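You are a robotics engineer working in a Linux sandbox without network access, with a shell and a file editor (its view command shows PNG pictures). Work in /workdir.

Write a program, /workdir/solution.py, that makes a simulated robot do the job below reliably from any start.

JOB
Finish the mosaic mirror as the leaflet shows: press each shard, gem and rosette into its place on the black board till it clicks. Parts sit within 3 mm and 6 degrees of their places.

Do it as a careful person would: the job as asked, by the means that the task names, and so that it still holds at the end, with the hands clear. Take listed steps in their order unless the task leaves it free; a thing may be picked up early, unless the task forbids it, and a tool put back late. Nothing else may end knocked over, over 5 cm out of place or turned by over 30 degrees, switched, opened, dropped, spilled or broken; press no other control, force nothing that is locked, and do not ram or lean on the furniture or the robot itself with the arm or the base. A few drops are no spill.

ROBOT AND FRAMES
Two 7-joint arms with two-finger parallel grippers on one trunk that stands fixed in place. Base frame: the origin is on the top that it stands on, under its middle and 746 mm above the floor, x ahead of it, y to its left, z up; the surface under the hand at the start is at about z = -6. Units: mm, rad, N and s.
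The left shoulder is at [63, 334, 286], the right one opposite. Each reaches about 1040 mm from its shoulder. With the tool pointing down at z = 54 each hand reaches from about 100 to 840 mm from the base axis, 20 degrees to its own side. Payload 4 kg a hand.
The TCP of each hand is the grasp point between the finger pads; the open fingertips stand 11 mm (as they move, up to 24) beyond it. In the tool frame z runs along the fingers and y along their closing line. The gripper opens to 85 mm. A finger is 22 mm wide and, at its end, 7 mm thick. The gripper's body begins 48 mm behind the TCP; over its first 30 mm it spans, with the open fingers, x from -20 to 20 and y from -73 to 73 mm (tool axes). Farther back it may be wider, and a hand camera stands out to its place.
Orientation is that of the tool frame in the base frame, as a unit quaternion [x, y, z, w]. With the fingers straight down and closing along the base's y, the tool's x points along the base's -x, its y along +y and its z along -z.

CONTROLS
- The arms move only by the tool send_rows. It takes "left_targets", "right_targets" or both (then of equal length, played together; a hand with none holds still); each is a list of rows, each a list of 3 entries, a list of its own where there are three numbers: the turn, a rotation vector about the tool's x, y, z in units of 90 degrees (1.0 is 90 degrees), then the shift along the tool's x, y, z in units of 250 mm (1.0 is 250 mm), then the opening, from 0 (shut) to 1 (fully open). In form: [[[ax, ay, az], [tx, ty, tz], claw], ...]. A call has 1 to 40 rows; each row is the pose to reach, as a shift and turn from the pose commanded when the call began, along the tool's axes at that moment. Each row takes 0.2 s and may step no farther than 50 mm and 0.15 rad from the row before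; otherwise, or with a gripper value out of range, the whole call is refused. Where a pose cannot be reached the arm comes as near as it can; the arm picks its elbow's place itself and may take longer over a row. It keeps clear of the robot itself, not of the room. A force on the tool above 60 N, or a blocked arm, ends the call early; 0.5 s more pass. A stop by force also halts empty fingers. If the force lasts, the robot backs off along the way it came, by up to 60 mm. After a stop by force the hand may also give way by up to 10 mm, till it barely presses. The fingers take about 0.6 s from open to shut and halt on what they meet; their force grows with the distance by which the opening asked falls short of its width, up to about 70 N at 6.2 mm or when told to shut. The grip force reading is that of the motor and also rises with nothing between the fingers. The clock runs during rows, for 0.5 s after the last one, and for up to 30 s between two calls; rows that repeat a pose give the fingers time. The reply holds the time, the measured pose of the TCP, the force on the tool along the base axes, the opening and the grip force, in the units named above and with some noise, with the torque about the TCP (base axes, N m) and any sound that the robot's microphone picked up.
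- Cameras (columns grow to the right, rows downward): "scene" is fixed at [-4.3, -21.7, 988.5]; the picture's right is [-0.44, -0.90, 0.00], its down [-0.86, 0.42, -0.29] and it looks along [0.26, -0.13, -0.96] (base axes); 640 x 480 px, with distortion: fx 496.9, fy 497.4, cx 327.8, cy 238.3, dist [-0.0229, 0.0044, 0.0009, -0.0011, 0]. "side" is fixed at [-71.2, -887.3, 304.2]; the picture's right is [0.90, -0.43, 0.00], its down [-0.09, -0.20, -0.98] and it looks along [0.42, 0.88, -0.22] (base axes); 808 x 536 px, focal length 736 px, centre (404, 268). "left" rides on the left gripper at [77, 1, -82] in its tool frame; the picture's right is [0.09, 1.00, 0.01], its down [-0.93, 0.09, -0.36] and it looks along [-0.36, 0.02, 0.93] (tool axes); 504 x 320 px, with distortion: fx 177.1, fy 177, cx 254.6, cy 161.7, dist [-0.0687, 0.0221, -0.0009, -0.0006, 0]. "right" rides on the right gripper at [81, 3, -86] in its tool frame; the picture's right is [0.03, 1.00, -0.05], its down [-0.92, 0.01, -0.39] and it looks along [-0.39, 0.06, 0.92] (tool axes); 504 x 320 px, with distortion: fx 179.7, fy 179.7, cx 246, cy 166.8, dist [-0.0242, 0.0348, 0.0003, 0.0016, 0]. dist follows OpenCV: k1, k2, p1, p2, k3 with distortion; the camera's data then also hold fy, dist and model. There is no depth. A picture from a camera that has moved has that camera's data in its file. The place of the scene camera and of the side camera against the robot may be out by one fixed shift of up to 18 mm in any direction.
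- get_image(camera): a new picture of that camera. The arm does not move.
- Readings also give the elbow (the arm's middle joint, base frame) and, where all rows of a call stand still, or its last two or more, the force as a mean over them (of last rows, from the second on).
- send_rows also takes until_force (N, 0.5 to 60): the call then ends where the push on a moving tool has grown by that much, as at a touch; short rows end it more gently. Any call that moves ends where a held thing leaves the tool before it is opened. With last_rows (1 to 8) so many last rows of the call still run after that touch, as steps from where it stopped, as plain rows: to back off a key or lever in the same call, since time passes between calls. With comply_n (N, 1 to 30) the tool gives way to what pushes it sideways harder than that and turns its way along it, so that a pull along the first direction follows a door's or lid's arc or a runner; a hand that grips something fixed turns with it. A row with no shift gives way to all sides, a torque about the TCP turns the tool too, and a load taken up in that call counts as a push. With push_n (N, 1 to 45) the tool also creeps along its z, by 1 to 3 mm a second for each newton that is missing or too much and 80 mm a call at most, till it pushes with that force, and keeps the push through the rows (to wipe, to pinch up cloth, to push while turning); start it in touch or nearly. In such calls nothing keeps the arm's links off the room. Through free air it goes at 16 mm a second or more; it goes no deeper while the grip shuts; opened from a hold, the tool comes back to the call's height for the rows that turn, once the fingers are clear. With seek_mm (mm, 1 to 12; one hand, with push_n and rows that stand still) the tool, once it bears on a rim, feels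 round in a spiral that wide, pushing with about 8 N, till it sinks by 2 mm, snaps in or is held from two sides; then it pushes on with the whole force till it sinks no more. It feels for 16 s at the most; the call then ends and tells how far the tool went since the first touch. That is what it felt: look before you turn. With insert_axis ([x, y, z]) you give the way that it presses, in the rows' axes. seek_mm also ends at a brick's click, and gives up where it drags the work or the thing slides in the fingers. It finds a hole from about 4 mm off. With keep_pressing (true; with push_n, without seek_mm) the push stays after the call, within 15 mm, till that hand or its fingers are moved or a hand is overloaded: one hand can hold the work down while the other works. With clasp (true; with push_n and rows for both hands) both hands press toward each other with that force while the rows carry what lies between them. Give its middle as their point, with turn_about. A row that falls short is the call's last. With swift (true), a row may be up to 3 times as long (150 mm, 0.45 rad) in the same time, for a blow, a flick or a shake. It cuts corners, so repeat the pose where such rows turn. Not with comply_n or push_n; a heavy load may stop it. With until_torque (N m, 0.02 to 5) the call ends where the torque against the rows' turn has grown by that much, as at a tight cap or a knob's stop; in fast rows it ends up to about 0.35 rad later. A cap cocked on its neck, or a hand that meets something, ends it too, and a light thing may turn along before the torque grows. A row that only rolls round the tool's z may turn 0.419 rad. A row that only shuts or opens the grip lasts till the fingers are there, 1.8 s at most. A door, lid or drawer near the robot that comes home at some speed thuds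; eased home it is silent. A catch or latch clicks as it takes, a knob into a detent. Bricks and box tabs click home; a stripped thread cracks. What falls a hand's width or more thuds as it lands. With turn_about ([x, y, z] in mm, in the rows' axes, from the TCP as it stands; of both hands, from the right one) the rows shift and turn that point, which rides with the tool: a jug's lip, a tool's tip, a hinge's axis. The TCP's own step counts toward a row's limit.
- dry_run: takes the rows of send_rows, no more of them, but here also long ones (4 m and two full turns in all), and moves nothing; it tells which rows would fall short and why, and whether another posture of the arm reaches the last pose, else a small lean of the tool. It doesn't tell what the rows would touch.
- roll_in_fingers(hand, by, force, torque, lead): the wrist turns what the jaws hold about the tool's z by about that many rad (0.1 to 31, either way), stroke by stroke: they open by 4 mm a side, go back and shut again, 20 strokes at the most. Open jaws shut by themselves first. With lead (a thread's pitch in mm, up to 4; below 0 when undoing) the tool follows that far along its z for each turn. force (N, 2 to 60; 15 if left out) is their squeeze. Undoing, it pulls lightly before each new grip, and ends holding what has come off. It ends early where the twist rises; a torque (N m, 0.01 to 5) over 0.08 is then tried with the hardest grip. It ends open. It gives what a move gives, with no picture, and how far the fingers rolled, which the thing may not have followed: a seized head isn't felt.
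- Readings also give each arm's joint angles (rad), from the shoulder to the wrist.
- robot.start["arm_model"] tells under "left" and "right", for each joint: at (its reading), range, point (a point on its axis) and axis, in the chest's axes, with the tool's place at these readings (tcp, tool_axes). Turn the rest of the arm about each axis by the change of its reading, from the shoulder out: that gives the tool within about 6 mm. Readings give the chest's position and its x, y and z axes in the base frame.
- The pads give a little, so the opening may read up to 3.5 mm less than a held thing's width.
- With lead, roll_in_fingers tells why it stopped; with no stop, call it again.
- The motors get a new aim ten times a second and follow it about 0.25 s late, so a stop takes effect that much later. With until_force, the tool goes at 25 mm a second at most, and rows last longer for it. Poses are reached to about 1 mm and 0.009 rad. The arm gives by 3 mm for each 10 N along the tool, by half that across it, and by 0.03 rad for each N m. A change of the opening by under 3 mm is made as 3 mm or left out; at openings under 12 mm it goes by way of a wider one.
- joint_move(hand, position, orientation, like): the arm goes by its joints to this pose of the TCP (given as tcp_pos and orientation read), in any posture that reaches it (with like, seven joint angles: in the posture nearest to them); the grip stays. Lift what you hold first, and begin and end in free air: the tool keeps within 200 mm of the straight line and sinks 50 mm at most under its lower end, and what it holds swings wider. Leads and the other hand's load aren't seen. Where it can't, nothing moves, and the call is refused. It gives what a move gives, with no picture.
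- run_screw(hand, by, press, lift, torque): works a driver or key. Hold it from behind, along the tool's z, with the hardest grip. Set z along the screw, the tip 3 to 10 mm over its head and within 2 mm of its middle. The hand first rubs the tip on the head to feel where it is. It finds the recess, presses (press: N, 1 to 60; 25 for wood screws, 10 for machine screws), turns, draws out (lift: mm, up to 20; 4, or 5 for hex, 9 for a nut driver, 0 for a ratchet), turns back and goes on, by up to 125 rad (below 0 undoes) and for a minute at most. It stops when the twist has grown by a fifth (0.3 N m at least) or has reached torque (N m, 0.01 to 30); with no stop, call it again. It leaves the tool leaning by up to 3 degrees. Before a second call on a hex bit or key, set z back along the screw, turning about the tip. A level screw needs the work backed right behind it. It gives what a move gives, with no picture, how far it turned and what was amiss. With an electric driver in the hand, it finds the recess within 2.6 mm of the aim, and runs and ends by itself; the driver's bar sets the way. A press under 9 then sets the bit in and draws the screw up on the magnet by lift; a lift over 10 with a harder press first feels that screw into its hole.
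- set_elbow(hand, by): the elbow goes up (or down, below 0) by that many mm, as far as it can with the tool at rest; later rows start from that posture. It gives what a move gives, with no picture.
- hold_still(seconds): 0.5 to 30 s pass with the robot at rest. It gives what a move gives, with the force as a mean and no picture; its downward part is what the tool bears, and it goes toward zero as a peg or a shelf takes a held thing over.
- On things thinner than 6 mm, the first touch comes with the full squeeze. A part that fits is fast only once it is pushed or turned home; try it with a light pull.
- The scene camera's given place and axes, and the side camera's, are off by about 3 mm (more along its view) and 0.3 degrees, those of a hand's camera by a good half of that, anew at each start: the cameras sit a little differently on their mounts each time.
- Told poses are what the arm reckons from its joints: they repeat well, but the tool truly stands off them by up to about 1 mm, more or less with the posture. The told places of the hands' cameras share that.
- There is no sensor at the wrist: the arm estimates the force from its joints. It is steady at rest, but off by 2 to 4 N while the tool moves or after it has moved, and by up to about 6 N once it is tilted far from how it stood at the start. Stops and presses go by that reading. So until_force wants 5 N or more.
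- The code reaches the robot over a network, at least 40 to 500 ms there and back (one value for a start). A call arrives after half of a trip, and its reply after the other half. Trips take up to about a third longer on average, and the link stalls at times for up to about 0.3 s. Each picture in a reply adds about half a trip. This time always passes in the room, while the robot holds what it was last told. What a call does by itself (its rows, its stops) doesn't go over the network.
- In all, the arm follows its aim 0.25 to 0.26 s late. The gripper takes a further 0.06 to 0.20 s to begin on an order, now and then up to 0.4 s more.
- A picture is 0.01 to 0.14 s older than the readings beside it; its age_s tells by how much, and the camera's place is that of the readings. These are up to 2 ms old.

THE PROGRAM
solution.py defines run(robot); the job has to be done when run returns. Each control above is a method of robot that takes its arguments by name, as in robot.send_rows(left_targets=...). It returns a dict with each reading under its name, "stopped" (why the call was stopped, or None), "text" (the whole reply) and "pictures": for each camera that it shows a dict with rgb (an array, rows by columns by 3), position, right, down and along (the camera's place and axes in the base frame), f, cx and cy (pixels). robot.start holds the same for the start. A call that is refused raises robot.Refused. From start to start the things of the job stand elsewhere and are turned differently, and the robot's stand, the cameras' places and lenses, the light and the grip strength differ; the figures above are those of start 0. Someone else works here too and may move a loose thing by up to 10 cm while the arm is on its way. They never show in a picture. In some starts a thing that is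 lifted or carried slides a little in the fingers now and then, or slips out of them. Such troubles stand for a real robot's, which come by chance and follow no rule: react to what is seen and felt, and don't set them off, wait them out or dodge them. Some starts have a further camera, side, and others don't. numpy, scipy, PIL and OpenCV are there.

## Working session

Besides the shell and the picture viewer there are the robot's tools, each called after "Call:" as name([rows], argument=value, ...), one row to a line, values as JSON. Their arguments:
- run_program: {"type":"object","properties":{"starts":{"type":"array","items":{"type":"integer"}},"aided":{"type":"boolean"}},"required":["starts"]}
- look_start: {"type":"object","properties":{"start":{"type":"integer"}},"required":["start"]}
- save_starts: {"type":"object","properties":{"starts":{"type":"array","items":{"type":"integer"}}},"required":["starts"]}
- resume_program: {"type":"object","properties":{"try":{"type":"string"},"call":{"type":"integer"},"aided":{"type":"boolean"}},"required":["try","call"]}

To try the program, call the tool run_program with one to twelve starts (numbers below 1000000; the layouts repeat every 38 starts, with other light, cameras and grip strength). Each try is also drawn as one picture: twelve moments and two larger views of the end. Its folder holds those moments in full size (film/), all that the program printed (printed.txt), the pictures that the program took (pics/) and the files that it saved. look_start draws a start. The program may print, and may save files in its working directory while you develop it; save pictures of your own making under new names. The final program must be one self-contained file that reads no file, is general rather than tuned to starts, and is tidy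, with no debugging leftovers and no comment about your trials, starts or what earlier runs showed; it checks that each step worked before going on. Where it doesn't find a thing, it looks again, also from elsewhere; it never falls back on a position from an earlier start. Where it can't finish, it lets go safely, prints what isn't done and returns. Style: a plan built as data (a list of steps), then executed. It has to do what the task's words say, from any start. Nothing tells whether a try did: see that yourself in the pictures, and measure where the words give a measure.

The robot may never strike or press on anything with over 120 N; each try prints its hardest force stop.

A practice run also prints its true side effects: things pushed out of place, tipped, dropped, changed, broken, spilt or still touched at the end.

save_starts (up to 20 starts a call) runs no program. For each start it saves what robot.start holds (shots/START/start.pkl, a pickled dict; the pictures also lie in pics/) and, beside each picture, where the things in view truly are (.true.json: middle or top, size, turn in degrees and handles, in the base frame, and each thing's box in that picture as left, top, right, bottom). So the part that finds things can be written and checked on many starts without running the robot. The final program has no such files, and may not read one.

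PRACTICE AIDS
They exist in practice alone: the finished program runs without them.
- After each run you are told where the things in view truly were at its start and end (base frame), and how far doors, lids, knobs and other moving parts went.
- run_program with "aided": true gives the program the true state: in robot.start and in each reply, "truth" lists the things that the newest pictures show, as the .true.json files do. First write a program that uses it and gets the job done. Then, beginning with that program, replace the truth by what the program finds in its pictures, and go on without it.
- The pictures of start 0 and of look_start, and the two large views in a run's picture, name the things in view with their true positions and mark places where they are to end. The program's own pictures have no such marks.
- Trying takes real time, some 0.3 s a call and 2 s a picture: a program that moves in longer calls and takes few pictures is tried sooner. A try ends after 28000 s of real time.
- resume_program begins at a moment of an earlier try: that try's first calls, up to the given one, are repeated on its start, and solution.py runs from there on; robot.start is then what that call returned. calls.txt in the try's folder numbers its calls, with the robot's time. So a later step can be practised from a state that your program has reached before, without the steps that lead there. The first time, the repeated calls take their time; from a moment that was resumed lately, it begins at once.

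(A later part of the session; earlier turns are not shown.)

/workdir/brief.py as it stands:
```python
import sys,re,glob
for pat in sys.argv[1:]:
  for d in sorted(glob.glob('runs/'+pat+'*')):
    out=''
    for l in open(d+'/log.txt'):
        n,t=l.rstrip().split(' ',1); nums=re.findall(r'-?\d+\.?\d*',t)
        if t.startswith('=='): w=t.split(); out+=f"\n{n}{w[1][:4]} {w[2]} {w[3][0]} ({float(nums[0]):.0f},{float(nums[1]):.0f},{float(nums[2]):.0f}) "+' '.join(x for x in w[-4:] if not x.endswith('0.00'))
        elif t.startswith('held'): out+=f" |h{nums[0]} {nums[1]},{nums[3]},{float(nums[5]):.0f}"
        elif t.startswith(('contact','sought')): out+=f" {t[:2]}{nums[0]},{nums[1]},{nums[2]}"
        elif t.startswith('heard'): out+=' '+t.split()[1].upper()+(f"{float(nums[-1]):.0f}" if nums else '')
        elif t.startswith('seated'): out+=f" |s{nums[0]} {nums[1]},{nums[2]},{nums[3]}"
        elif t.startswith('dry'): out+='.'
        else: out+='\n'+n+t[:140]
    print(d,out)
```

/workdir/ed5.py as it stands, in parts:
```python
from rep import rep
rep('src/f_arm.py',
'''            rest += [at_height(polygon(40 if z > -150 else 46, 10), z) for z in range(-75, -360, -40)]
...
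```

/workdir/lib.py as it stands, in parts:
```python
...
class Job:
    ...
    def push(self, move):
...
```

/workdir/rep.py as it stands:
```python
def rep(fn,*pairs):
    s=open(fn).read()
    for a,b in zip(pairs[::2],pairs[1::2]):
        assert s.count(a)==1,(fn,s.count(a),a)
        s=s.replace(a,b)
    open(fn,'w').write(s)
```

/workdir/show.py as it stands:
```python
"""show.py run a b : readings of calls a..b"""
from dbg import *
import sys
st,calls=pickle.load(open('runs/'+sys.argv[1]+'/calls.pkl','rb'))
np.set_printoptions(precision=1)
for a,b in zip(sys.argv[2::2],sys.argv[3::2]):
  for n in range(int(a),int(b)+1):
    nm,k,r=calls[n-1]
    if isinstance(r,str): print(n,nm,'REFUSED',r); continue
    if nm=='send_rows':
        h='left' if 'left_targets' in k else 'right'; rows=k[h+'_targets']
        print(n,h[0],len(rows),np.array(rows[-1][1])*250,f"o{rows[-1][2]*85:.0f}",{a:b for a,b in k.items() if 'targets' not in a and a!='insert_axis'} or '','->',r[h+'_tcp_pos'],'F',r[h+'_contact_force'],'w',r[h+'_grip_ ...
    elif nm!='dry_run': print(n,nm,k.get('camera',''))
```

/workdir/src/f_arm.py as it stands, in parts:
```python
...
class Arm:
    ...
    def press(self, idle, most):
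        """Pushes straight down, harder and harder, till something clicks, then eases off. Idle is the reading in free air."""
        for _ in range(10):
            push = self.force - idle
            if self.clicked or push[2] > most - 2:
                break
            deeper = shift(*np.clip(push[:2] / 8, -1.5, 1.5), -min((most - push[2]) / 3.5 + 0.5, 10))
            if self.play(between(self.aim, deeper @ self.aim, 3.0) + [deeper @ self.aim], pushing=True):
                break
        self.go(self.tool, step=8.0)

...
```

```bash
cd /workdir && cat odd.py; for s in 506818 944061 790346 402119; do echo "--- $s"; cut -c1-170 runs/028_start$s/log.txt | grep -v -E 'held |contact ' | head -75; done
```

```text
import subprocess,sys,re
out=subprocess.run(['python','brief.py',*sys.argv[1:]],capture_output=True,text=True).stdout
for l in out.split('\n'):
    if 'finished' in l or 'cpu' in l: continue
    ok=False
    m=re.fullmatch(r'\[\d+\]\w+ fit \w \(.*?\) s([\d.]+) .*?c[\d.]+ \|h([\d.]+) ([-\d.]+),([-\d.]+),(-?\d+)( SNAP-?\d+)? co([-\d.]+),([-\d.]+),([-\d.]+)( SNAP-?\d+)? \|s([\d.]+) ([-\d.]+),([-\d.]+),([-\d.]+?)\.*',l)
    if m:
        g=m.groups(); f=lambda i: abs(float(g[i].rstrip('.') or 0))
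        ok=f(0)>.58 and f(1)>.38 and f(2)<2 and f(3)<3 and f(4)<4 and (g[5] or g[9]) and f(8)<3.6 and f(10)>.42 and max(f(11),f(12))<2 and f(13)<2.5 and not (g[9] and int(g[9][5:])>52)
    if not ok: print(l[:230])
--- 506818
[73] == teal fit left [ 218.  -373.3   11.9] s0.84 tilt0.00 lean0.19 c3.1
[98] == teal press left [322.4   8.2  17.1] s0.82 tilt0.00 lean0.00 c0.0
[104] heard snap [-4.5, 6.2, 40.3]
[107] seated 0.86 [-0.4  1.4 -0.4] [315.3 -66.3] -96.0
[117] == pink fit right [ 322.9 -380.7   11.9] s0.90 tilt0.00 lean0.00 c1.3
[142] == pink press right [369.4 -10.5  17.1] s0.93 tilt0.00 lean0.00 c0.0
[148] heard snap [-7.4, -7.5, 40.4]
[151] seated 0.7 [-0.8 -0.1  0.3] [315.9 -66.2] -95.9
[159] == yellow fit right [271.4 139.4  11.9] s0.85 tilt0.00 lean0.00 c0.9
[186] == yellow press left [394.6 -74.9  17.1] s0.74 tilt0.00 lean0.00 c0.0
[192] heard snap [-4.3, 8.2, 33.2]
[195] seated 0.72 [ 0.1 -0.1 -0. ] [315.5 -66.1] -96.1
[206] == blue fit right [ 363.6 -250.    13.6] s0.84 tilt0.00 lean0.00 c0.8
[233] == blue press left [ 365.  -123.    17.1] s0.91 tilt0.00 lean0.00 c0.0
[240] heard snap [-6.0, 10.2, 43.2]
[243] seated 0.87 [-0.1  0.1  0.7] [314.4 -65.3] -95.9
[253] == red fit right [186.1 293.5  -0.7] s0.80 tilt0.00 lean0.19 c4.5
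[280] == red press left [ 309.9 -141.7   17.1] s0.68 tilt0.00 lean0.00 c0.0
[286] heard snap [-3.9, 7.3, 33.4]
[289] seated 0.81 [-0.  0.  0.] [314.5 -64.9] -95.8
[299] == green fit right [365.9 269.7  11.9] s0.67 tilt0.00 lean0.19 c4.6
[323] == green press right [ 250.3 -105.4   17.1] s0.99 tilt0.00 lean0.00 c0.0
[328] heard snap [-1.6, -3.0, 26.3]
[331] seated 0.86 [-0.   0.1 -0. ] [314.7 -64.9] -95.8
[339] == purple fit right [390.4 115.7  11.9] s0.84 tilt0.00 lean0.00 c0.8
[362] == purple press right [239.9 -52.5  17.1] s0.93 tilt0.00 lean0.00 c0.0
[368] heard snap [-2.8, -7.1, 47.8]
[371] seated 0.92 [-0.5  0.3  0.8] [315.1 -64.5] -95.9
[381] == orange fit left [ 176.6 -250.    11.9] s0.91 tilt0.00 lean0.00 c1.0
[416] == orange fit right [270.2  -5.   18.6] s0.68 tilt0.00 lean0.00 c0.7
[444] == orange press left [269.9  -6.4  17.1] s0.79 tilt0.00 lean0.00 c0.0
[450] heard snap [-3.2, 8.4, 44.6]
[453] seated 0.7 [-1.2  0.1  0.7] [316.5 -66.4] -96.2
[461] == gem fit left [446.9 205.8  11.9] s0.86 tilt0.00 lean0.00 c0.6
[505] == gem fit left [444.7 205.5  11.9] s0.83 tilt0.00 lean0.00 c0.6
[550] == gem fit left [444.1 203.6  11.9] s0.92 tilt0.00 lean0.00 c0.6
[561] heard snap [-1.9, 3.4, 18.1]
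[565] seated 0.7 [-0.6  0.2  0.3] [317.  -66.4] -96.0
[575] == gem fit right [ 415.9 -345.2   11.9] s0.85 tilt0.00 lean0.00 c0.6
[599] == gem press right [ 304.1 -193.1   17.1] s0.90 tilt0.00 lean0.00 c0.0
[604] heard snap [-3.7, -0.7, 26.3]
[607] seated 0.61 [ 0. -0. -0.] [317.  -66.6] -96.1
[615] == rosette fit right [460.6 115.6  11.2] s0.82 tilt0.00 lean0.00 c0.3
[625] heard snap [-0.4, -0.4, -1.7]
[629] seated 0.66 [-0.1  0.6 -0. ] [316.4 -67.3] -95.9
[637] == rosette fit right [ 420.9 -272.5   11.2] s0.81 tilt0.00 lean0.00 c0.3
[648] heard snap [-1.8, -1.1, 15.6]
[652] seated 0.7 [0.6 0.2 0. ] [316.3 -65.2] -96.0
[663] == rosette fit left [477.1 273.   11.2] s0.85 tilt0.00 lean0.00 c0.5
[673] heard snap [1.3, -2.1, -0.9]
[677] seated 0.73 [ 0.3 -1.   0. ] [316.6 -65.8] -96.4
[688] == rosette fit right [ 404.4 -430.4   11.2] s0.86 tilt0.00 lean0.19 c1.8
[698] heard snap [-0.1, 2.0, -2.3]
[702] seated 0.77 [-0.1 -0.1  0. ] [316.5 -66.2] -96.0
[706] The mosaic mirror is finished.
[706] cpu 119 s
--- 944061
[64] find the board and the parts: the board has moved
[132] == teal fit right [ 325.4 -369.5    9.9] s0.78 tilt0.00 lean0.00 c2.0
[143] heard snap [-3.1, -4.6, 19.7]
[147] seated 0.93 [-0.   0.6  0.3] [390.8 -53.8] -83.7
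[155] == pink fit right [391.4 255.6   9.9] s0.82 tilt0.00 lean0.00 c1.3
[166] heard snap [-3.1, -6.2, 17.7]
[170] seated 0.72 [-0.  -0.1  0. ] [390.2 -53.7] -83.7
[178] == yellow fit right [283.3 280.2   9.9] s0.86 tilt0.00 lean0.00 c0.7
[223] == yellow fit left [432.1 140.1   9.9] s0.85 tilt0.00 lean0.00 c2.3
[235] heard snap [-6.7, 6.0, 26.2]
[239] seated 0.71 [ 1.7  0.3 -0.1] [389.9 -53.7] -83.8
[249] == blue fit right [ 502.7 -320.8    9.9] s0.83 tilt0.00 lean0.00 c0.7
[260] heard snap [-4.1, -5.3, 20.1]
[264] seated 0.87 [0. 0. 0.] [389.3 -54.3] -84.1
[272] == red drag right [173.1 283.5  -1.5] s0.97 tilt0.00 lean0.42 c7.3
[285] press in the red shard: the red part is not where it was
[324] == red fit left [158.2 286.5  -1.5] s0.56 tilt0.00 lean0.76 c14.2
[336] heard snap [-6.4, 7.3, 27.7]
[340] seated 0.56 [-0.9 -0.1  0.3] [389.  -53.9] -84.1
[350] == green fit right [ 376.5 -395.5    9.9] s0.81 tilt0.00 lean0.00 c1.0
[361] heard snap [-3.2, -2.8, 23.3]
[365] seated 0.84 [-0.1  0.1  0. ] [389.4 -54.1] -84.1
[375] == purple fit left [386.4 151.3   9.9] s0.86 tilt0.00 lean0.00 c0.8
[386] heard snap [-1.9, 3.6, 19.4]
[390] seated 0.97 [0. 0. 0.] [389.5 -54.2] -84.0
[398] == orange fit left [ 305.5 -279.1    9.9] s0.86 tilt0.00 lean0.00 c0.9
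[426] == orange press right [337.   -8.9  14.5] s0.69 tilt0.00 lean0.00 c0.0
[432] heard snap [-6.0, -9.5, 42.7]
[435] seated 0.65 [-1.1  1.1  0.3] [389.9 -54.6] -84.1
[445] == gem fit left [491.7 245.9   9.9] s0.96 tilt0.00 lean0.00 c0.7
[456] heard snap [-4.2, 2.2, 20.3]
[460] seated 0.75 [-0.1 -0.  -0.4] [389.7 -54.5] -84.1
[470] == gem fit right [ 416.4 -219.2    9.9] s0.91 tilt0.00 lean0.00 c1.6
[481] heard snap [-3.4, -3.7, 22.0]
[485] seated 0.63 [-1.   0.1  0.2] [389.1 -54.6] -84.0
[493] == rosette fit right [460.2 169.6   9.2] s0.89 tilt0.00 lean0.00 c0.3
[503] heard snap [0.3, -1.5, 1.8]
[507] seated 0.71 [-0.   0.5 -0. ] [388.8 -55.6] -84.0
[515] == rosette fit right [ 477.6 -248.2    9.2] s0.86 tilt0.00 lean0.00 c0.3
[525] heard snap [0.3, -2.9, 1.8]
[529] seated 0.69 [ 0.9  0.4 -0. ] [388.8 -54.6] -84.1
[539] == rosette fit left [449.1 311.3   9.2] s0.88 tilt0.00 lean0.00 c0.5
[549] heard snap [-1.4, -2.0, 1.9]
[553] seated 0.71 [ 0.2 -0.8 -0. ] [389.7 -54.3] -84.2
[564] == rosette fit right [ 484.2 -391.3    9.2] s0.88 tilt0.00 lean0.00 c0.5
[574] heard snap [-0.3, -2.1, 0.8]
[578] seated 0.7 [0.5 0.1 0. ] [388.7 -54.5] -84.1
[582] The mosaic mirror is finished.
[582] cpu 136 s
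--- 790346
[73] == teal fit right [ 283.  -401.6    9.2] s0.87 tilt0.00 lean0.19 c3.2
[84] heard snap [-2.5, -4.6, 22.8]
[88] seated 0.89 [-0.4 -0.3  0.5] [337.4 -89.8] -86.2
[96] == pink fit right [ 383.2 -424.9    9.2] s0.84 tilt0.00 lean0.38 c4.7
[107] heard snap [-3.2, -1.4, 20.2]
[111] seated 0.65 [-0.3  0.4 -0.6] [337.6 -89.6] -86.3
[119] == yellow fit right [152.9 165.2  -2.3] s0.79 tilt0.00 lean0.00 c0.9
[131] heard snap [-9.2, -6.9, 40.6]
[135] seated 0.71 [0. 0. 0.] [337.7 -89.8] -86.1
[143] == blue fit right [ 375.5 -262.6    9.2] s0.85 tilt0.00 lean0.00 c0.8
[154] heard snap [-5.2, -0.5, 22.4]
[158] seated 0.94 [0.1 0.  0. ] [337.2 -90.1] -86.2
[166] == red drag right [174.1 299.9  -2.3] s0.94 tilt0.00 lean0.42 c7.6
[180] == red fit right [200.4 329.9  -2.3] s0.84 tilt0.00 lean0.00 c2.7
[191] heard snap [-3.7, -3.8, 26.0]
[195] seated 0.57 [-0.   0.2  0. ] [337.5 -89.7] -86.2
[206] == green fit left [379.8 215.5   9.2] s0.87 tilt0.00 lean0.00 c0.8
[253] == green fit left [ 278.5 -146.6   14. ] s0.80 tilt0.00 lean0.00 c0.7
[279] == green press left [ 285.8 -137.1   14. ] s0.87 tilt0.00 lean0.00 c0.0
[284] heard snap [-3.0, 5.0, 17.3]
[287] seated 0.93 [ 0.4 -0.2 -0.5] [337.7 -89.9] -86.1
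[297] == purple fit right [ 477.5 -367.1    9.2] s0.92 tilt0.00 lean0.00 c1.3
[308] heard snap [-1.3, -6.0, 26.2]
[312] seated 0.99 [ 0.1  0.2 -0. ] [337.4 -89.5] -86.0
[323] == orange fit left [ 210.  -316.8    3.2] s0.67 tilt0.24 lean0.38 c4.5
[335] heard snap [-6.1, 4.5, 38.3]
[339] seated 0.67 [ 0.8  0.5 -0.9] [338.  -89.9] -86.2
[347] == gem fit left [320.2  90.9   9.2] s0.94 tilt0.00 lean0.00 c0.6
[358] heard snap [-3.4, 0.6, 20.0]
[362] seated 0.79 [-0.1 -0.2 -0.1] [338.  -89.6] -86.3
[372] == gem fit right [430.  173.5   9.2] s0.86 tilt0.00 lean0.00 c0.6
[383] heard snap [-1.6, -1.5, 24.7]
[387] seated 0.7 [-0.1  0.   0. ] [337.4 -89.7] -86.1
[395] == rosette fit right [442.3 118.7   8.5] s0.82 tilt0.00 lean0.00 c0.3
[405] heard snap [1.3, 1.3, -0.3]
[409] seated 0.75 [0.1 1.1 0. ] [337.7 -90.2] -85.9
[417] == rosette fit right [ 468.3 -282.9    8.5] s0.87 tilt0.00 lean0.00 c0.3
[427] heard snap [1.2, -0.3, 0.5]
[431] seated 0.72 [ 0.3  0.1 -0. ] [338. -90.] -86.4
[441] == rosette fit left [432.8 263.8   8.5] s0.89 tilt0.00 lean0.00 c0.4
[451] heard snap [0.3, 0.3, -1.5]
[455] seated 0.84 [ 0.4  0.2 -0. ] [338.5 -89.8] -86.2
[466] == rosette fit right [ 477.4 -428.1    8.5] s0.83 tilt0.00 lean0.19 c1.8
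[476] heard snap [2.7, 1.9, -0.6]
[480] seated 0.71 [0.1 0.7 0. ] [337.1 -89.8] -86.4
[484] The mosaic mirror is finished.
[484] cpu 101 s
--- 402119
[72] == teal fit right [ 216.3 -454.7   19.7] s0.93 tilt0.00 lean0.19 c3.0
[117] == teal fit right [ 267.8 -427.9   19.7] s0.87 tilt0.00 lean0.19 c2.3
[128] heard snap [-5.2, -2.4, 23.4]
[132] seated 0.9 [-0.6  0.1 -0.2] [ 335.4 -129.7] -94.1
[143] == pink fit left [387.1 184.7  19.7] s0.79 tilt0.00 lean0.00 c0.7
[154] heard snap [-3.6, 3.6, 15.3]
[158] seated 0.54 [-0.  -0.1 -0. ] [ 335. -130.] -93.9
[168] == yellow fit right [282.6 215.4  19.7] s0.86 tilt0.00 lean0.00 c1.0
[179] heard snap [-1.6, -2.4, 18.9]
[183] seated 0.68 [ 1.2  0.5 -0.2] [ 335.7 -130. ] -93.9
[191] == blue fit right [ 373.9 -306.2   21.3] s0.93 tilt0.00 lean0.00 c0.9
[202] heard snap [-6.3, -4.6, 21.2]
[206] seated 0.98 [0.  0.2 0. ] [ 335.2 -129.7] -93.9
[214] == red fit right [284.5  82.7  19.7] s0.78 tilt0.00 lean0.00 c0.9
[225] heard snap [-3.3, -0.6, 24.8]
[229] seated 0.7 [-1.5  0.3  0.6] [ 335.5 -129.8] -93.9
[237] == green fit right [ 362.1 -467.1   19.7] s0.84 tilt0.00 lean0.19 c2.3
[248] heard snap [-2.0, 0.5, 28.4]
[252] seated 0.88 [0.6 0.1 0.2] [ 335.6 -129.8] -93.9
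[260] == purple fit right [400.7  53.5  19.7] s0.92 tilt0.00 lean0.00 c0.8
[271] heard snap [-2.1, -2.2, 32.3]
[275] seated 0.89 [-0.1  0.   0. ] [ 335.6 -129.9] -94.0
[283] == orange lay right [ 148.  -426.8    7.1] s0.65 tilt0.00 lean0.57 c9.9
[303] == orange fit left [170.4 -82.3   7.1] s0.74 tilt0.00 lean0.00 c1.0
[315] heard snap [-5.2, 8.5, 34.6]
[319] seated 0.46 [-0.   0.2  0. ] [ 335.7 -129.5] -93.9
[327] == gem fit left [488.4 112.6  19.7] s0.71 tilt0.00 lean0.00 c0.6
[339] heard snap [-4.7, 4.8, 33.9]
[343] seated 0.63 [-1.4  0.6  0.4] [ 335.8 -129.4] -94.0
[354] == gem fit right [ 436.3 -434.8   19.7] s0.89 tilt0.00 lean0.00 c0.6
[365] heard snap [-4.2, 0.6, 25.7]
[369] seated 0.8 [-0.8 -0.3  0.1] [ 335.8 -129.8] -94.0
[379] == rosette fit left [475.8  55.5  18.9] s0.85 tilt0.00 lean0.00 c0.3
[390] heard snap [-1.3, 1.5, 14.8]
[394] seated 0.63 [-0.1  0.6 -0. ] [ 336.1 -129.9] -93.6
[404] == rosette fit right [ 448.9 -333.4   18.9] s0.84 tilt0.00 lean0.00 c0.3
[415] heard snap [-3.3, 0.1, 22.9]
[419] seated 0.73 [ 0.1 -0.   0. ] [ 336.  -129.5] -93.9
[430] == rosette fit left [487.1 214.1  18.9] s0.85 tilt0.00 lean0.00 c0.5
[440] heard snap [1.7, -2.3, -4.3]
[444] seated 0.71 [ 1.2 -1.3 -0. ] [ 334.9 -128.1] -94.7
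[455] == rosette fit right [ 437.2 -491.8   18.9] s0.81 tilt0.00 lean0.19 c2.3
[466] heard snap [-1.3, 2.9, 29.1]
[470] seated 0.71 [ 0.2  0.3 -0. ] [ 335.4 -130.2] -94.1
[474] The mosaic mirror is finished.
[474] cpu 90 s
```

```bash
cd /workdir && python show.py 028_start506818 81 90 125 134 346 354 389 408; grep -E 'held |contact ' runs/028_start506818/log.txt | head -24
```

```text
81 get_image left
82 l 4 [-2.9  0.3 19.1] o0  -> [322.7, 9.7, 44.7] F [1.0, 1.5, -1.0] w 36.8 21.8  
83 l 5 [-3.3 -0.2 15.7] o0 {'until_force': 6} -> [323.2, 9.3, 39.4] F [1.6, -0.2, -0.4] w 36.8 21.5 stopped in row 4 (left hand): the force on the tool changed by as much 
84 l 5 [-2.  -0.2  9.8] o0  -> [323.5, 9.1, 36.7] F [0.5, 2.9, 15.9] w 36.8 21.9  
85 l 5 [-1.8  0.2  9.8] o0  -> [324.2, 7.8, 34.5] F [-1.9, 5.0, 31.8] w 36.8 22.1  
86 l 3 [-0.6  0.4  5.4] o0  -> [324.2, 7.8, 34.4] F [-3.0, 8.1, 44.3] w 36.8 22.2  
87 l 2 [0.2 0.8 1.9] o0  -> [324.1, 7.8, 34.4] F [-2.8, 6.8, 48.0] w 36.8 21.8  
88 l 4 [  2.3  -2.5 -22.2] o0  -> [324.0, 7.9, 34.7] F [1.5, -0.5, -0.1] w 36.8 21.4  
89 l 1 [0. 0. 0.] o44  -> [324.0, 7.9, 34.7] F [2.3, -0.6, -1.4] w 43.6 0.0  
90 l 3 [  6.2  -0.3 -34.4] o44  -> [324.0, 8.5, 69.6] F [0.8, -0.7, -1.8] w 43.6 0.1  
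125 get_image right
126 r 4 [-1.3  1.  19. ] o0  -> [367.7, -11.5, 42.7] F [-0.9, -0.3, -0.6] w 36.8 21.6  
127 r 4 [-0.2 -0.6 15.6] o0 {'until_force': 6} -> [367.8, -11.2, 37.4] F [0.2, -0.8, 0.5] w 36.8 21.4 stopped in row 3 (right hand): the force on the tool changed by as muc 
128 r 5 [-0.2  0.1 10. ] o0  -> [367.9, -11.0, 35.3] F [-2.3, -2.3, 16.1] w 36.8 22.3  
129 r 5 [-0.1 -0.3 10. ] o0  -> [367.8, -10.6, 32.9] F [-4.6, -4.7, 32.0] w 36.8 21.9  
130 r 3 [-0.2 -0.7  5.5] o0  -> [367.8, -10.6, 32.9] F [-5.9, -6.0, 44.4] w 36.8 21.1  
131 r 2 [-0.2 -0.9  1.9] o0  -> [367.8, -10.6, 32.9] F [-5.8, -5.6, 47.9] w 36.8 21.8  
132 r 4 [  1.1   2.2 -22.9] o0  -> [367.4, -11.6, 33.3] F [0.2, 1.0, 1.9] w 36.8 22.1  
133 r 1 [0. 0. 0.] o44  -> [367.3, -11.7, 33.1] F [0.6, 0.2, 0.1] w 43.6 0.1  
134 r 3 [  0.2   0.1 -35. ] o44  -> [368.2, -11.4, 68.0] F [1.0, 0.4, -0.1] w 43.6 0.0  
346 r 11 [-148.3 -170.8   -0.4] o0  -> [241.0, -54.9, 62.4] F [-1.0, -0.8, -0.6] w 36.8 21.9  
347 get_image right
348 r 4 [ 0.6 -0.8 19.2] o0  -> [240.2, -54.2, 44.0] F [0.4, 0.4, 0.0] w 36.8 21.5  
349 r 5 [-0.1 -0.1 16.8] o0 {'until_force': 6} -> [240.4, -53.5, 37.2] F [-0.6, 0.2, 1.6] w 36.8 21.8 stopped in row 4 (right hand): the force on the tool changed by as muc 
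350 r 5 [-0.1 -0.2 10. ] o0  -> [240.5, -53.3, 33.5] F [-2.1, -0.7, 17.1] w 36.8 21.7  
351 r 5 [-0.2 -0.3  9.9] o0  -> [239.6, -53.0, 33.2] F [-0.7, -0.4, 3.3] w 36.8 21.9 stopped in row 5 (right hand): the force on the tool passed its limit  
352 r 2 [0. 0. 0.] o0  -> [239.6, -53.0, 33.3] F [-0.7, -0.4, 2.0] w 36.8 22.2  
353 r 1 [0. 0. 0.] o44  -> [239.7, -52.6, 33.2] F [-1.0, -0.4, 0.6] w 43.6 0.1  
354 r 3 [  0.1   0.1 -35. ] o44  -> [240.2, -52.8, 68.5] F [-0.3, -0.7, 0.0] w 43.6 0.0  
389 get_image left
390 l 4 [ 0.9  1.5 18.8] o0  -> [269.2, -4.4, 42.1] F [0.6, -1.8, -1.1] w 36.8 21.2  
391 l 4 [ 0.3 -0.2 15.9] o0 {'until_force': 6} -> [269.2, -4.6, 36.7] F [-0.7, -0.3, -0.5] w 36.8 22.2 stopped in row 3 (left hand): the force on the tool changed by as much 
392 l 5 [-0.   0.2 10. ] o0  -> [269.2, -5.4, 33.5] F [-2.2, 2.2, 15.4] w 36.8 21.8  
393 l 5 [-0.1  0.6 10. ] o0  -> [269.3, -6.2, 33.0] F [-2.1, 7.3, 42.7] w 36.8 21.7  
394 l 2 [-0.5  1.1  2.3] o0  -> [269.2, -6.7, 33.1] F [-0.6, 1.9, 39.1] w 36.8 21.9  
395 l 3 [-0.2  0.5  3.3] o0  -> [269.1, -6.4, 33.2] F [1.1, 1.8, 7.6] w 36.8 22.0  
396 l 5 [-0.4  0.3 10. ] o0  -> [269.5, -6.8, 33.2] F [-0.4, 0.8, 1.4] w 36.8 21.8 stopped in row 5 (left hand): the force on the tool passed its limit a 
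397 l 2 [0. 0. 0.] o0  -> [269.5, -6.9, 33.2] F [-0.6, 0.9, 0.5] w 36.8 21.4  
398 l 1 [0. 0. 0.] o44  -> [269.5, -6.9, 33.1] F [0.1, -0.1, 0.0] w 44.0 0.0  
399 l 3 [  0.   -0.1 -35. ] o44  -> [269.2, -6.9, 68.2] F [1.2, -1.4, -2.3] w 44.0 0.0  
402 l 16 [ 46.6  21.3 -30.5] o51  -> [220.0, -19.4, 99.0] F [2.6, -1.5, 0.1] w 50.8 0.0  
403 get_image left
405 l 7 [  9.7 -49.6  25.1] o0  -> [267.1, -3.3, 72.9] F [1.2, -0.6, -1.0] w 0.0 17.6  
406 get_image left
408 l 23 [-438.6 -244.3 -377.1] o85  -> [259.5, 499.2, 449.9] F [1.1, -1.2, -0.5] w 85.2 0.0  
[81] held 0.72 [ 0.3 -0.1  0.   0.   0.   0. ]
[83] contact [ 0.2 -0.1  2.8] False
[125] held 0.61 [-0.2  0.4  0.  -0.  -0.  -0. ]
[127] contact [-0.3  0.9  2.3] False
[167] held 0.54 [-1.5  0.1  0.  -0.   0.  -0. ]
[169] contact [-0.7  0.3  2.9] False
[214] held 0.6 [-1.3  0.1 -0.  -0.  -0.   0. ]
[216] contact [-0.2 -0.2  3.4] False
[261] held 0.57 [-0.1  0.1 -1.1 -0.  -0.  -0. ]
[263] contact [ 0.3 -0.   1. ] False
[307] held 0.62 [ 0.   0.  -0.9  0.   0.   0. ]
[309] contact [-0.2  0.1  1.4] False
[347] held 0.71 [-0. -0.  0.  0.  0. -0.]
[349] contact [ 0.8 -0.2  2. ] False
[389] held 0.66 [ 0.1  0.3  0.   0.   0.  -0. ]
[391] contact [0.1 0.1 2.5] False
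[424] held 0.58 [ 0.   0.1 -3.9 -0.  -0.  -0.1]
[426] contact [ 0.4 -0.   1. ] False
[466] press in gem 1: the left arm did not get there: stopped in row 3 (left hand): the held thing left the tool; the commanded pose is now the measured one
[510] press in gem 1: the left arm did not get there: stopped in row 3 (left hand): the held thing left the tool; the commanded pose is now the measured one
[558] held 0.58 [ 0.3 -0.1 -0.   0.   0.   0. ]
[560] contact [ 0.3 -0.2  2.2] False
[583] held 0.54 [ 0.2 -0.2 -0.   0.   0.  -0. ]
[585] contact [ 0.4 -0.1  2.2] False
```

```bash
cd /workdir && python - <<'E'
from rep import rep
rep('src/f_arm.py','-min((most - push[2]) / 3.5 + 0.5, 10))','-min((most - push[2]) / 4.5 + 0.5, 10))')
E
sh build.sh; cat src/c_parts.py src/d_board.py
```

```text
# ---------------------------------------------------------------- the parts in pictures

SPOKES = heading(np.arange(32) * np.pi / 16)


@dataclass(eq=False)
class Sighting:
    shape: Shape
    pose: np.ndarray
    score: float = 0.0
    pressed: bool = False

    @property
    def middle(self):
        return moved(self.pose, self.shape.middle)

    @property
    def toppled(self):
        return self.shape.kind == "rosette" and tilt_of(self.pose) > 0.3

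    @property
    def face_down(self):
        return not self.shape.pin and tilt_of(self.pose) > 2.2

    @property
    def on_edge(self):
        return not self.shape.pin and 1.0 < tilt_of(self.pose) <= 2.2

    @property
    def solid(self):
        return placed(self.shape.solid, self.pose)

    def is_over(self, points):
        return any(length((point - self.middle)[:2]) < 6 for point in points)


def best_of(sightings):
    return max(sightings, key=lambda sighting: sighting.score)


def outline_in(view, shape, pose):
    return cv2.convexHull(view.project(moved(pose, shape.vertices)).astype(np.float32))[:, 0]


def ring_colour(view, hull, *sizes):
    """The usual colour along larger or smaller copies of an outline."""
    pixels = along_lines(sides(hull), 3.0)[0]
    rings = pixels.mean(0) + np.array(sizes)[:, None, None] * (pixels - pixels.mean(0))
    return np.median(view.colours(rings), (0, 1))


def contour(view, shape, pose, spacing):
    """Points of a part that form its outline in a view, and the outline's directions. A toppled rosette shows its pin."""
    def outline(vertices, covers=()):
        hull = cv2.convexHull(view.project(moved(pose, vertices)).astype(np.float32), returnPoints=False)[:, 0]
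        lines = np.array(along_lines(sides(vertices[hull]), spacing))
        return lines[:, ~hidden_by(covers, moved(inverse(pose), view.eye), lines[0], -0.3)]

    if not Sighting(shape, pose).toppled:
        return outline(shape.vertices)
    return np.hstack([outline(shape.vertices, [shape.pin_solid]), outline(shape.pin_vertices, [shape.solid])])


def edge_marks(view, shape, pose, reach, solids=(), creases=True):
    """Where the view shows the edges of a part that is about at this pose."""
    centre = moved(pose, shape.middle)
    if moved(inverse(view.pose), centre)[2] < 30:
        return Marks()
    zoom = view.pixels_per_mm(centre)
    spacing = max(2.0, 2.0 / zoom)
    points, directions = contour(view, shape, pose, spacing)
    outer = np.ones(len(points), bool)
    lines = shape.creases(moved(inverse(pose), view.eye)) if creases and zoom > 0.8 else []
    if lines:
        more = along_lines(lines, spacing, 1.5)
        points, directions = np.vstack([points, more[0]]), np.vstack([directions, more[1]])
        outer = np.arange(len(points)) < len(outer)
    seen = view.sees(moved(pose, points), solids)
    if not seen.any():
        return Marks()
    points, directions, outer = points[seen], directions[seen] @ pose[:3, :3].T, outer[seen]
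    world = moved(pose, points)
    offsets = np.arange(-2 * reach - 2.5, 2 * reach + 2.6, 0.5)
    colours, gradients = view.profiles(world, directions, offsets)
    step, mean = colours[:, :-2] - colours[:, 2:], cv2.blur(colours, (15, 1))[:, 1:-1]
    own = ring_colour(view, outline_in(view, shape, pose), 0.25, 0.6)
    if shape.kind == "gem":
        inward = step.sum(-1) > 0
    else:
        tint = chroma(colours)
        inward = np.sum((tint[:, :-2] - tint[:, 2:]) * (chroma(own) - tint[:, -2:-1]), -1) > 0
    strength = contrast(step, mean) * np.where(inward | ~outer[:, None], 1.0, 0.4)
    found, strength = peak_offsets(strength, offsets[1:-1], reach)
    broadside = length(np.cross(directions, unit(world - view.eye)))
    weights = np.clip((strength - 0.012) / 0.04, 0, 1) * np.where(outer, 1.0, 0.5) * broadside
    return Marks(points, gradients, np.sum(gradients * world, 1) + found, weights)


def fit_part(views, shape, pose, leeway, reaches=(3, 1.5, 1), solids=(), axes=np.eye(4)):
    """Fits a part's pose to its edges. The leeway says how freely it may shift along the axes and turn about them."""
    frame = pose_of(axes[:3, :3], moved(pose, shape.middle))
    stiffness, motion, local = 1 / np.square(leeway), np.zeros(6), inverse(frame) @ pose
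    for reach in reaches:
        marks = Marks.joined(edge_marks(view, shape, pose, reach, solids, reach < 2) for view in views)
        for _ in range(3):
            misses, slopes = marks.misses(pose), marks.slopes(pose, frame @ shift(*motion[:3]))
            weights = marks.weights / (1 + (misses / (0.5 * reach)) ** 2)
            normal = slopes.T @ (slopes * weights[:, None]) + np.diag(stiffness)
            motion -= np.linalg.solve(normal, slopes.T @ (misses * weights) + stiffness * motion)
            pose = frame @ twist(motion) @ local
    return Sighting(shape, pose, outline_score(views, shape, pose, solids))


def outline_score(views, shape, pose, solids=()):
    """From 0 to about 1: how much of the part's outline the views show at this pose."""
    shown, count = 0.0, 0
    for view in views:
        marks = edge_marks(view, shape, pose, 1.2, solids, False)
        misses = marks.misses(pose)
        weighted = marks.gradients * (marks.weights / (1 + misses ** 2))[:, None]
        misses -= marks.gradients @ np.linalg.solve(weighted.T @ marks.gradients + 2 * np.eye(3), weighted.T @ misses)
        shown, count = shown + np.sum(marks.weights * np.exp(-0.5 * (misses / 0.7) ** 2)), count + len(misses)
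    return shown / max(0.85 * count, 15)


def petal_angle(views, rosette):
    """The angle from a rosette's x axis to its nearest petal."""
    marks = Marks.joined(edge_marks(view, rosette.shape, rosette.pose, 1.2) for view in views)
    outward = np.sum(marks.gradients @ rosette.pose[:3, :2] * unit(marks.points[:, :2]), 1)
    bulges = -marks.weights * outward * np.clip(marks.misses(rosette.pose), -1.2, 1.2)
    return np.angle(np.sum(bulges * np.exp(1j * PETALS * np.arctan2(marks.points[:, 1], marks.points[:, 0])))) / PETALS


def pin_shows(views, rosette):
    """From -1 to 1: how much the pin stands out from a plain underside, in the views that face it."""
    shape, pose, ratings = rosette.shape, rosette.pose, []
    pin = np.vstack([at_height(SPOKES * PIN_RADIUS * shape.scale, z) for z in (0, -shape.pin / 2)])
    underside = at_height(np.vstack([SPOKES * radius * shape.scale for radius in (7, 8.5, 10)]), 0)

    def roughness(view, points):
        steps = 0.75 * SPOKES[::8, None]
        light = np.log(view.colours(view.project(moved(pose, points)) + steps).mean(-1) + 10)
        return np.average(np.hypot(*light[:2] - light[2:]), weights=view.sees(moved(pose, points)) + 1e-6)

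    for view in views:
        eye = moved(inverse(pose), view.eye)
        if unit(eye)[2] < -0.4:
            inner, outer = roughness(view, pin), roughness(view, underside[~hidden_by([shape.pin_solid], eye, underside, 1.5)])
            ratings.append((inner - 1.5 * outer) / (inner + 1.5 * outer + 0.01))
    return np.mean(ratings or 0.0)


def colour_miss(kind, view, hull):
    """How unlike this kind of part the colour inside an outline is: about 1 where it can hardly be."""
    colour = ring_colour(view, hull, 0.25, 0.6)
    tint = chroma(colour / view.camera.grey)
    strength = length(tint)
    if kind == "gem":
        lighter = (colour.min() + 5) / (ring_colour(view, hull, 1.4).min() + 5)
        return (strength / 0.11) ** 2 + (max(1.45 - lighter, 0) / 0.3) ** 2
    hue = wrapped(np.arctan2(tint[1], tint[0]) - np.radians(HUES[kind]))
    pale, deep = (0.08, 0.2) if kind == "pink" else (0.15, 1.0)
    return (hue / 0.85) ** 2 + (max(pale - strength, 0) / (0.75 * pale)) ** 2 + (max(strength - deep, 0) / 0.15) ** 2


def blobs(view, z, solids):
    """The outlines of patches that stand out by their colour, and could be parts at about this height."""
    rgb = cv2.GaussianBlur(view.rgb, (0, 0), 0.7) / view.camera.grey.astype(np.float32)
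    tint, light = chroma(rgb), rgb.mean(-1) / np.median(rgb)
    channels = [(np.log(rgb.min(-1) + 10), 0.1), (np.log(rgb.max(-1) + 10), 0.12)]
    for direction in heading(np.radians([0, 35, 70, 130, 190, 240, 300])).astype(np.float32):
        channels += [(tint @ direction, 0.04), (tint @ direction * light, 0.07)]
    found = {}
    for channel, step in channels:
        for level in np.arange(np.percentile(channel[::4, ::4], 15), channel.max(), step):
            for border in cv2.findContours((channel > level).astype(np.uint8), cv2.RETR_LIST, cv2.CHAIN_APPROX_SIMPLE)[0]:
                area = -cv2.contourArea(border, oriented=True)
                if area > 35 and area > 0.8 * cv2.contourArea(hull := cv2.convexHull(border)):
                    found[tuple(np.array(cv2.boundingRect(hull)) // 2)] = hull[:, 0].astype(float), area
    rated = []
    for hull, area in found.values():
        place = view.on_level((hull.min(0) + hull.max(0)) / 2, z)[0]
        if (250 < area / view.pixels_per_mm(place) ** 2 < 6500 and -50 < place[0] < 760 and abs(place[1]) < 760
                and view.sees(place[None], solids, margin=-6)[0]):
            pixels, directions = along_lines(sides(hull), 2.0)
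            inside, outside = view.colours(pixels + np.array([-1.0, 2.0])[:, None, None] * directions[:, ::-1] * (1, -1))
            rated.append((np.percentile(contrast(inside - outside, (inside + outside) / 2), [15, 40]).mean(), hull, place))
    kept = []
    for rating, hull, place in sorted(rated, key=lambda entry: -entry[0]):
        extent = (hull @ SPOKES.T).max(0)
        if rating > 0.04 and all(np.abs(extent - other).max() > 2 + 4 * view.pixels_per_mm(place) for _, other in kept):
            kept.append((hull, extent))
    return [hull for hull, _ in kept]


def matches(view, hull, shape, rest):
    """The poses, turned about the vertical from a rest pose, whose outlines are like the hull, with their misses."""
    extent = (hull @ SPOKES.T).max(0) + 0.5
    middle = moved(rest, shape.middle)
    place = view.on_level(extent @ SPOKES / 16, middle[2])[0]
    upright = abs(rest[2, 2]) > 0.99
    yaws = np.arange(0, 2 * np.pi / (len(shape.symmetries) if upright else 1) - 0.01, np.pi / 30)
    poses = np.array([shift(*place) @ turn(z=yaw) @ shift(*-middle) @ rest for yaw in yaws])
    corners = view.project(shape.vertices @ poses[:, :3, :3].transpose(0, 2, 1) + poses[:, None, :3, 3])
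    misses = extent - (corners @ SPOKES.T).max(1)
    slides = misses @ SPOKES / 16
    misses = np.sqrt(np.mean((misses - slides @ SPOKES.T) ** 2, 1)) / (view.pixels_per_mm(place) + 0.3)
    best = np.flatnonzero((misses <= np.roll(misses, 1)) & (misses <= np.roll(misses, -1)) & (misses < 2.4))
    return [(misses[k], shift(*view.on_level(view.project(place) + slides[k], place[2])[0] - place) @ poses[k]) for k in best]


def fit_held(view, shape, expected, tool):
    """Finds a part between the pads. The more freely it must have slid there, the better its edges have to show it."""
    frame = pose_of(level_axes(tool)[:3, :3], moved(expected, shape.middle))

    def tried(x, z, pitch, give, doubt):
        start = frame @ shift(x, 0, z) @ turn(y=pitch) @ inverse(frame) @ expected
        pose = fit_part([view], shape, start, (give[0], 0.3, give[1], 1e-4, give[2], 0.003), (3, 2, 1.5), axes=frame).pose
        outline, marks = (edge_marks(view, shape, pose, 1.5, creases=creases) for creases in (False, True))
        outer = np.arange(len(marks.values)) < len(outline.values)
        shown = marks.weights * np.where(outer, 1, 2) * np.exp(-0.5 * (marks.misses(pose) / 0.9) ** 2)
        endwise = np.abs(unit(marks.gradients @ frame[:3, :2])[:, 0]) > 0.4
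        ahead = moved(inverse(frame) @ expected, marks.points)[:, 0] > 0
        groups = [outer & endwise & ahead, outer & endwise & ~ahead, outer & ~endwise] + [~outer] * (not shape.pin)
        slide = untwist(inverse(frame) @ pose @ inverse(expected) @ frame)
        doubt += 0.004 * length(slide[:3]) + 0.02 * max(slide[2], 0) + 0.2 * abs(slide[4])
        return Sighting(shape, pose, np.mean([shown[group].sum() / max(group.sum(), 3) for group in groups]) - doubt)

    options = [tried(0, 0, 0, (0.2, 0.03, 1e-4), 0.0)]
    options += [tried(0, z, 0, (0.2, 2, 1e-4), 0.03) for z in (-2, -5, -8)]
    options += [tried(x, 0, 0, (2, 0.03, 1e-4), 0.06) for x in range(-18, 19, 4)]
    if not shape.pin:
        options += [tried(x, z, pitch, (2, 1, 0.01), 0.14)
                    for x, z, pitch in itertools.product((-6, 0, 6), (-5, 0), (-0.4, -0.2, 0, 0.2, 0.4))]
    return best_of(options)


# ---------------------------------------------------------------- the board

RIM_OUTLINES = [polygon(RING_APOTHEM, 8)] + [grown(np.array(GEM), RIM_GAP)[::-1, ::-1] + (x, 0) for x in (-GEM_X, GEM_X)]


class Board:
    """The board's pose and size, and the parts that sit in it, as (shape, seat) pairs."""
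    HOLES = at_height(rectangle(2 * HOLE_X, 2 * HOLE_Y), 0)
    RIMS = along_lines([line for outline in RIM_OUTLINES for line in sides(outline)], 5.0, 3.0)
    DIVIDERS = along_lines([sides(grown(np.array(cell), RIM_GAP))[1] for cell in SHARDS.values()], 5.0, 7.0)

    def __init__(self, pose, scale, seated=()):
        self.pose, self.scale, self.seated = pose, scale, list(seated)

    @property
    def sized(self):
        return self.pose @ np.diag([self.scale] * 3 + [1])

    @property
    def holes(self):
        return moved(self.sized, self.HOLES)

    @property
    def table(self):
        return self.pose[2, 3] - BOARD_SIZE[2] * self.scale

    @property
    def row(self):
        """The frame on the table under the board whose y runs along the row of trays."""
        return shift(*self.pose[:2, 3], self.table) @ turn(z=wrapped(4 * yaw_of(self.pose)) / 4)

    def mosaic(self):
        return [placed(shape.solid, self.pose @ seat) for shape, seat in self.seated]

    def solids(self):
        layers = [(rectangle(*BOARD_SIZE[:2]), 0), (polygon(MIRROR_APOTHEM, 8), MIRROR_HEIGHT)]
        layers += [(grown(outline, 1), RIM_HEIGHT) for outline in RIM_OUTLINES]
        layers.append((rectangle(36, 30) + (0, BOARD_SIZE[1] / 2 + 9), 0))
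        return [placed(prism(outline * self.scale, -50, z * self.scale), self.pose) for outline, z in layers] + self.mosaic()

    @classmethod
    def search(cls, view):
        """The board that best explains the thin bright lines on a dark ground in this view."""
        grid, z = Plan2D((60, -520), (640, 520), 2.0), 12.0
        colours, seen = grid.picture(view, z)
        light = np.log(colours[..., :2].mean(-1) + 10)
        ground = cv2.morphologyEx(light, cv2.MORPH_OPEN, np.ones((5, 5), np.uint8))
        dark = np.clip((np.median(ground[seen]) - ground) / 0.3, 0, 1)
        lines = cv2.GaussianBlur((np.minimum(light - ground, 0.4) * dark * seen).astype(np.float32), (0, 0), 1.2)
        lines -= cv2.GaussianBlur(lines, (0, 0), 4)
        points = np.vstack([cls.RIMS[0], cls.DIVIDERS[0]])[::2]
        options = []
        for scale, yaw in itertools.product(np.arange(0.86, 1.08, 0.03), np.radians(np.arange(0, 360, 4))):
            sums = grid.sums(lines, scale * points @ turn(z=yaw)[:2, :2].T)
            options.append((sums.max(), *grid.points.reshape(-1, 2)[sums.argmax()], yaw, scale))
        _, x, y, yaw, scale = max(options)
        return cls(shift(x, y, z - 2) @ turn(z=yaw), scale)

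    def rim_marks(self, view, rims, reach, solids=()):
        points, directions = at_height(rims[0], RIM_HEIGHT * 0.6), at_height(rims[1], 0)
        seen = view.sees(moved(self.sized, points), solids, margin=3.0, border=6)
        if not seen.any():
            return Marks()
        points, world = points[seen], moved(self.sized, points[seen])
        offsets = np.arange(-2 * reach - 7, 2 * reach + 7.1, 0.5)
        colours, gradients = view.profiles(world, directions[seen] @ self.pose[:3, :3].T, offsets)
        warm = 0.3 * colours[..., 0] + 0.7 * colours[..., 1]
        gold = (warm - colours[..., 2]) / (warm + colours[..., 2] + 12)
        gold = np.tanh(cv2.morphologyEx(gold, cv2.MORPH_TOPHAT, np.ones((1, 21), np.uint8)) / 0.25)
        found, strength = peak_offsets(cv2.GaussianBlur(gold, (17, 1), 2.6), offsets, reach)
        weights = np.clip((strength - 0.12) / 0.2, 0, 1)
        return Marks(points, gradients, np.sum(gradients * world, 1) + found, weights)

    def hole_marks(self, view, reach, solids=()):
        spokes = at_height(heading(np.arange(12) * np.pi / 6), 0)
        points = (self.HOLES[:, None] + HOLE_RADIUS * spokes).reshape(-1, 3)
        directions = np.tile(np.cross(spokes, (0, 0, 1)), (4, 1)) @ self.pose[:3, :3].T
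        seen = view.sees(moved(self.sized, points), solids, margin=2.0)
        if not seen.any():
            return Marks()
        points, world = points[seen], moved(self.sized, points[seen])
        offsets = np.arange(-2 * reach - 2, 2 * reach + 2.1, 0.5)
        colours, gradients = view.profiles(world, directions[seen], offsets)
        light = colours.mean(-1)
        rise = (light[:, 2:] - light[:, :-2]) / (np.median(light[:, -4:], 1)[:, None] + 5)
        found, strength = peak_offsets(rise, offsets[1:-1], reach)
        return Marks(points, gradients, np.sum(gradients * world, 1) + found, 3 * np.clip((strength - 0.08) / 0.1, 0, 1))

    def marks(self, view, reach, solids=()):
        """Sightings of the gold rims, the holes and the seated parts."""
        mosaic = self.mosaic()
        found = [self.rim_marks(view, rims, reach, [*solids, *mosaic]) for rims in (self.RIMS, self.DIVIDERS)]
        found.append(self.hole_marks(view, reach, [*solids, *mosaic]))
        for k, (shape, seat) in enumerate(self.seated):
            edges = edge_marks(view, shape, self.pose @ seat, reach, [*solids, *mosaic[:k], *mosaic[k + 1:]], False)
            found.append(replace(edges, points=moved(seat, edges.points) / self.scale, weights=0.15 * edges.weights))
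        return Marks.joined(found)

    def agreement(self, views, solids=()):
        """The share of the marks that the views show where this board has them."""
        marks = Marks.joined(self.marks(view, 2.5, solids) for view in views)
        near = np.abs(marks.misses(self.sized)) < 1.3 + length(marks.gradients)
        return np.sum(near & (marks.weights > 0.1)) / max(len(marks.values), 30)

    def fitted(self, views, reaches, solids=(), leeway=(30, 30, 10, 0.2, 0.05), cameras=()):
        """The board after a fit to the views, within a leeway in x, y, z, yaw and size.

        The mounts of the given cameras are corrected in the same fit.
        """
        board, total = self, np.zeros(5)
        stiffness = 1 / np.concatenate([leeway, *[camera.leeway for camera in cameras]]) ** 2
        for reach in reaches:
            sightings = [(view, view.pose, board.marks(view, reach, solids)) for view in views]
            for _ in range(4):
                normal = np.diag(stiffness)
                pull = -stiffness * np.concatenate([total, *[camera.mount for camera in cameras]])
                for view, then, marks in sightings:
                    back = then @ inverse(view.pose)
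                    seen = back @ board.sized
                    misses, slopes = marks.misses(seen), np.zeros((len(marks.values), len(pull)))
                    slopes[:, :4] = marks.slopes(seen, back @ board.pose)[:, [0, 1, 2, 5]]
                    slopes[:, 4] = np.sum(marks.gradients * (marks.points @ board.pose[:3, :3].T), 1)
                    for k, camera in enumerate(cameras):
                        if camera is view.camera:
                            slopes[:, 5 + 6 * k:11 + 6 * k] = -marks.slopes(seen, then)
                    weights = marks.weights / (1 + (misses / (0.4 * reach)) ** 2)
                    normal += slopes.T @ (slopes * weights[:, None])
                    pull -= slopes.T @ (misses * weights)
                step = np.linalg.solve(normal, pull)
                total += step[:5]
                board = Board(board.pose @ shift(*step[:3]) @ turn(z=step[3]), board.scale + step[4], self.seated)
                for k, camera in enumerate(cameras):
                    camera.mount += step[5 + 6 * k:11 + 6 * k]
        return board

    def right_way_round(self, views):
        """This board or its half turn, whichever the views agree with."""
        options = [self, Board(self.pose @ turn(z=np.pi), self.scale, self.seated)]
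        return max(options, key=lambda board: board.agreement(views))

    def slid(self, views, solids=(), reaches=(5, 3, 2, 1.5)):
        """The board after a fit in which it only slides on the table."""
        return self.fitted(views, reaches, solids, (5, 5, 1e-3, 0.02, 1e-6))
```

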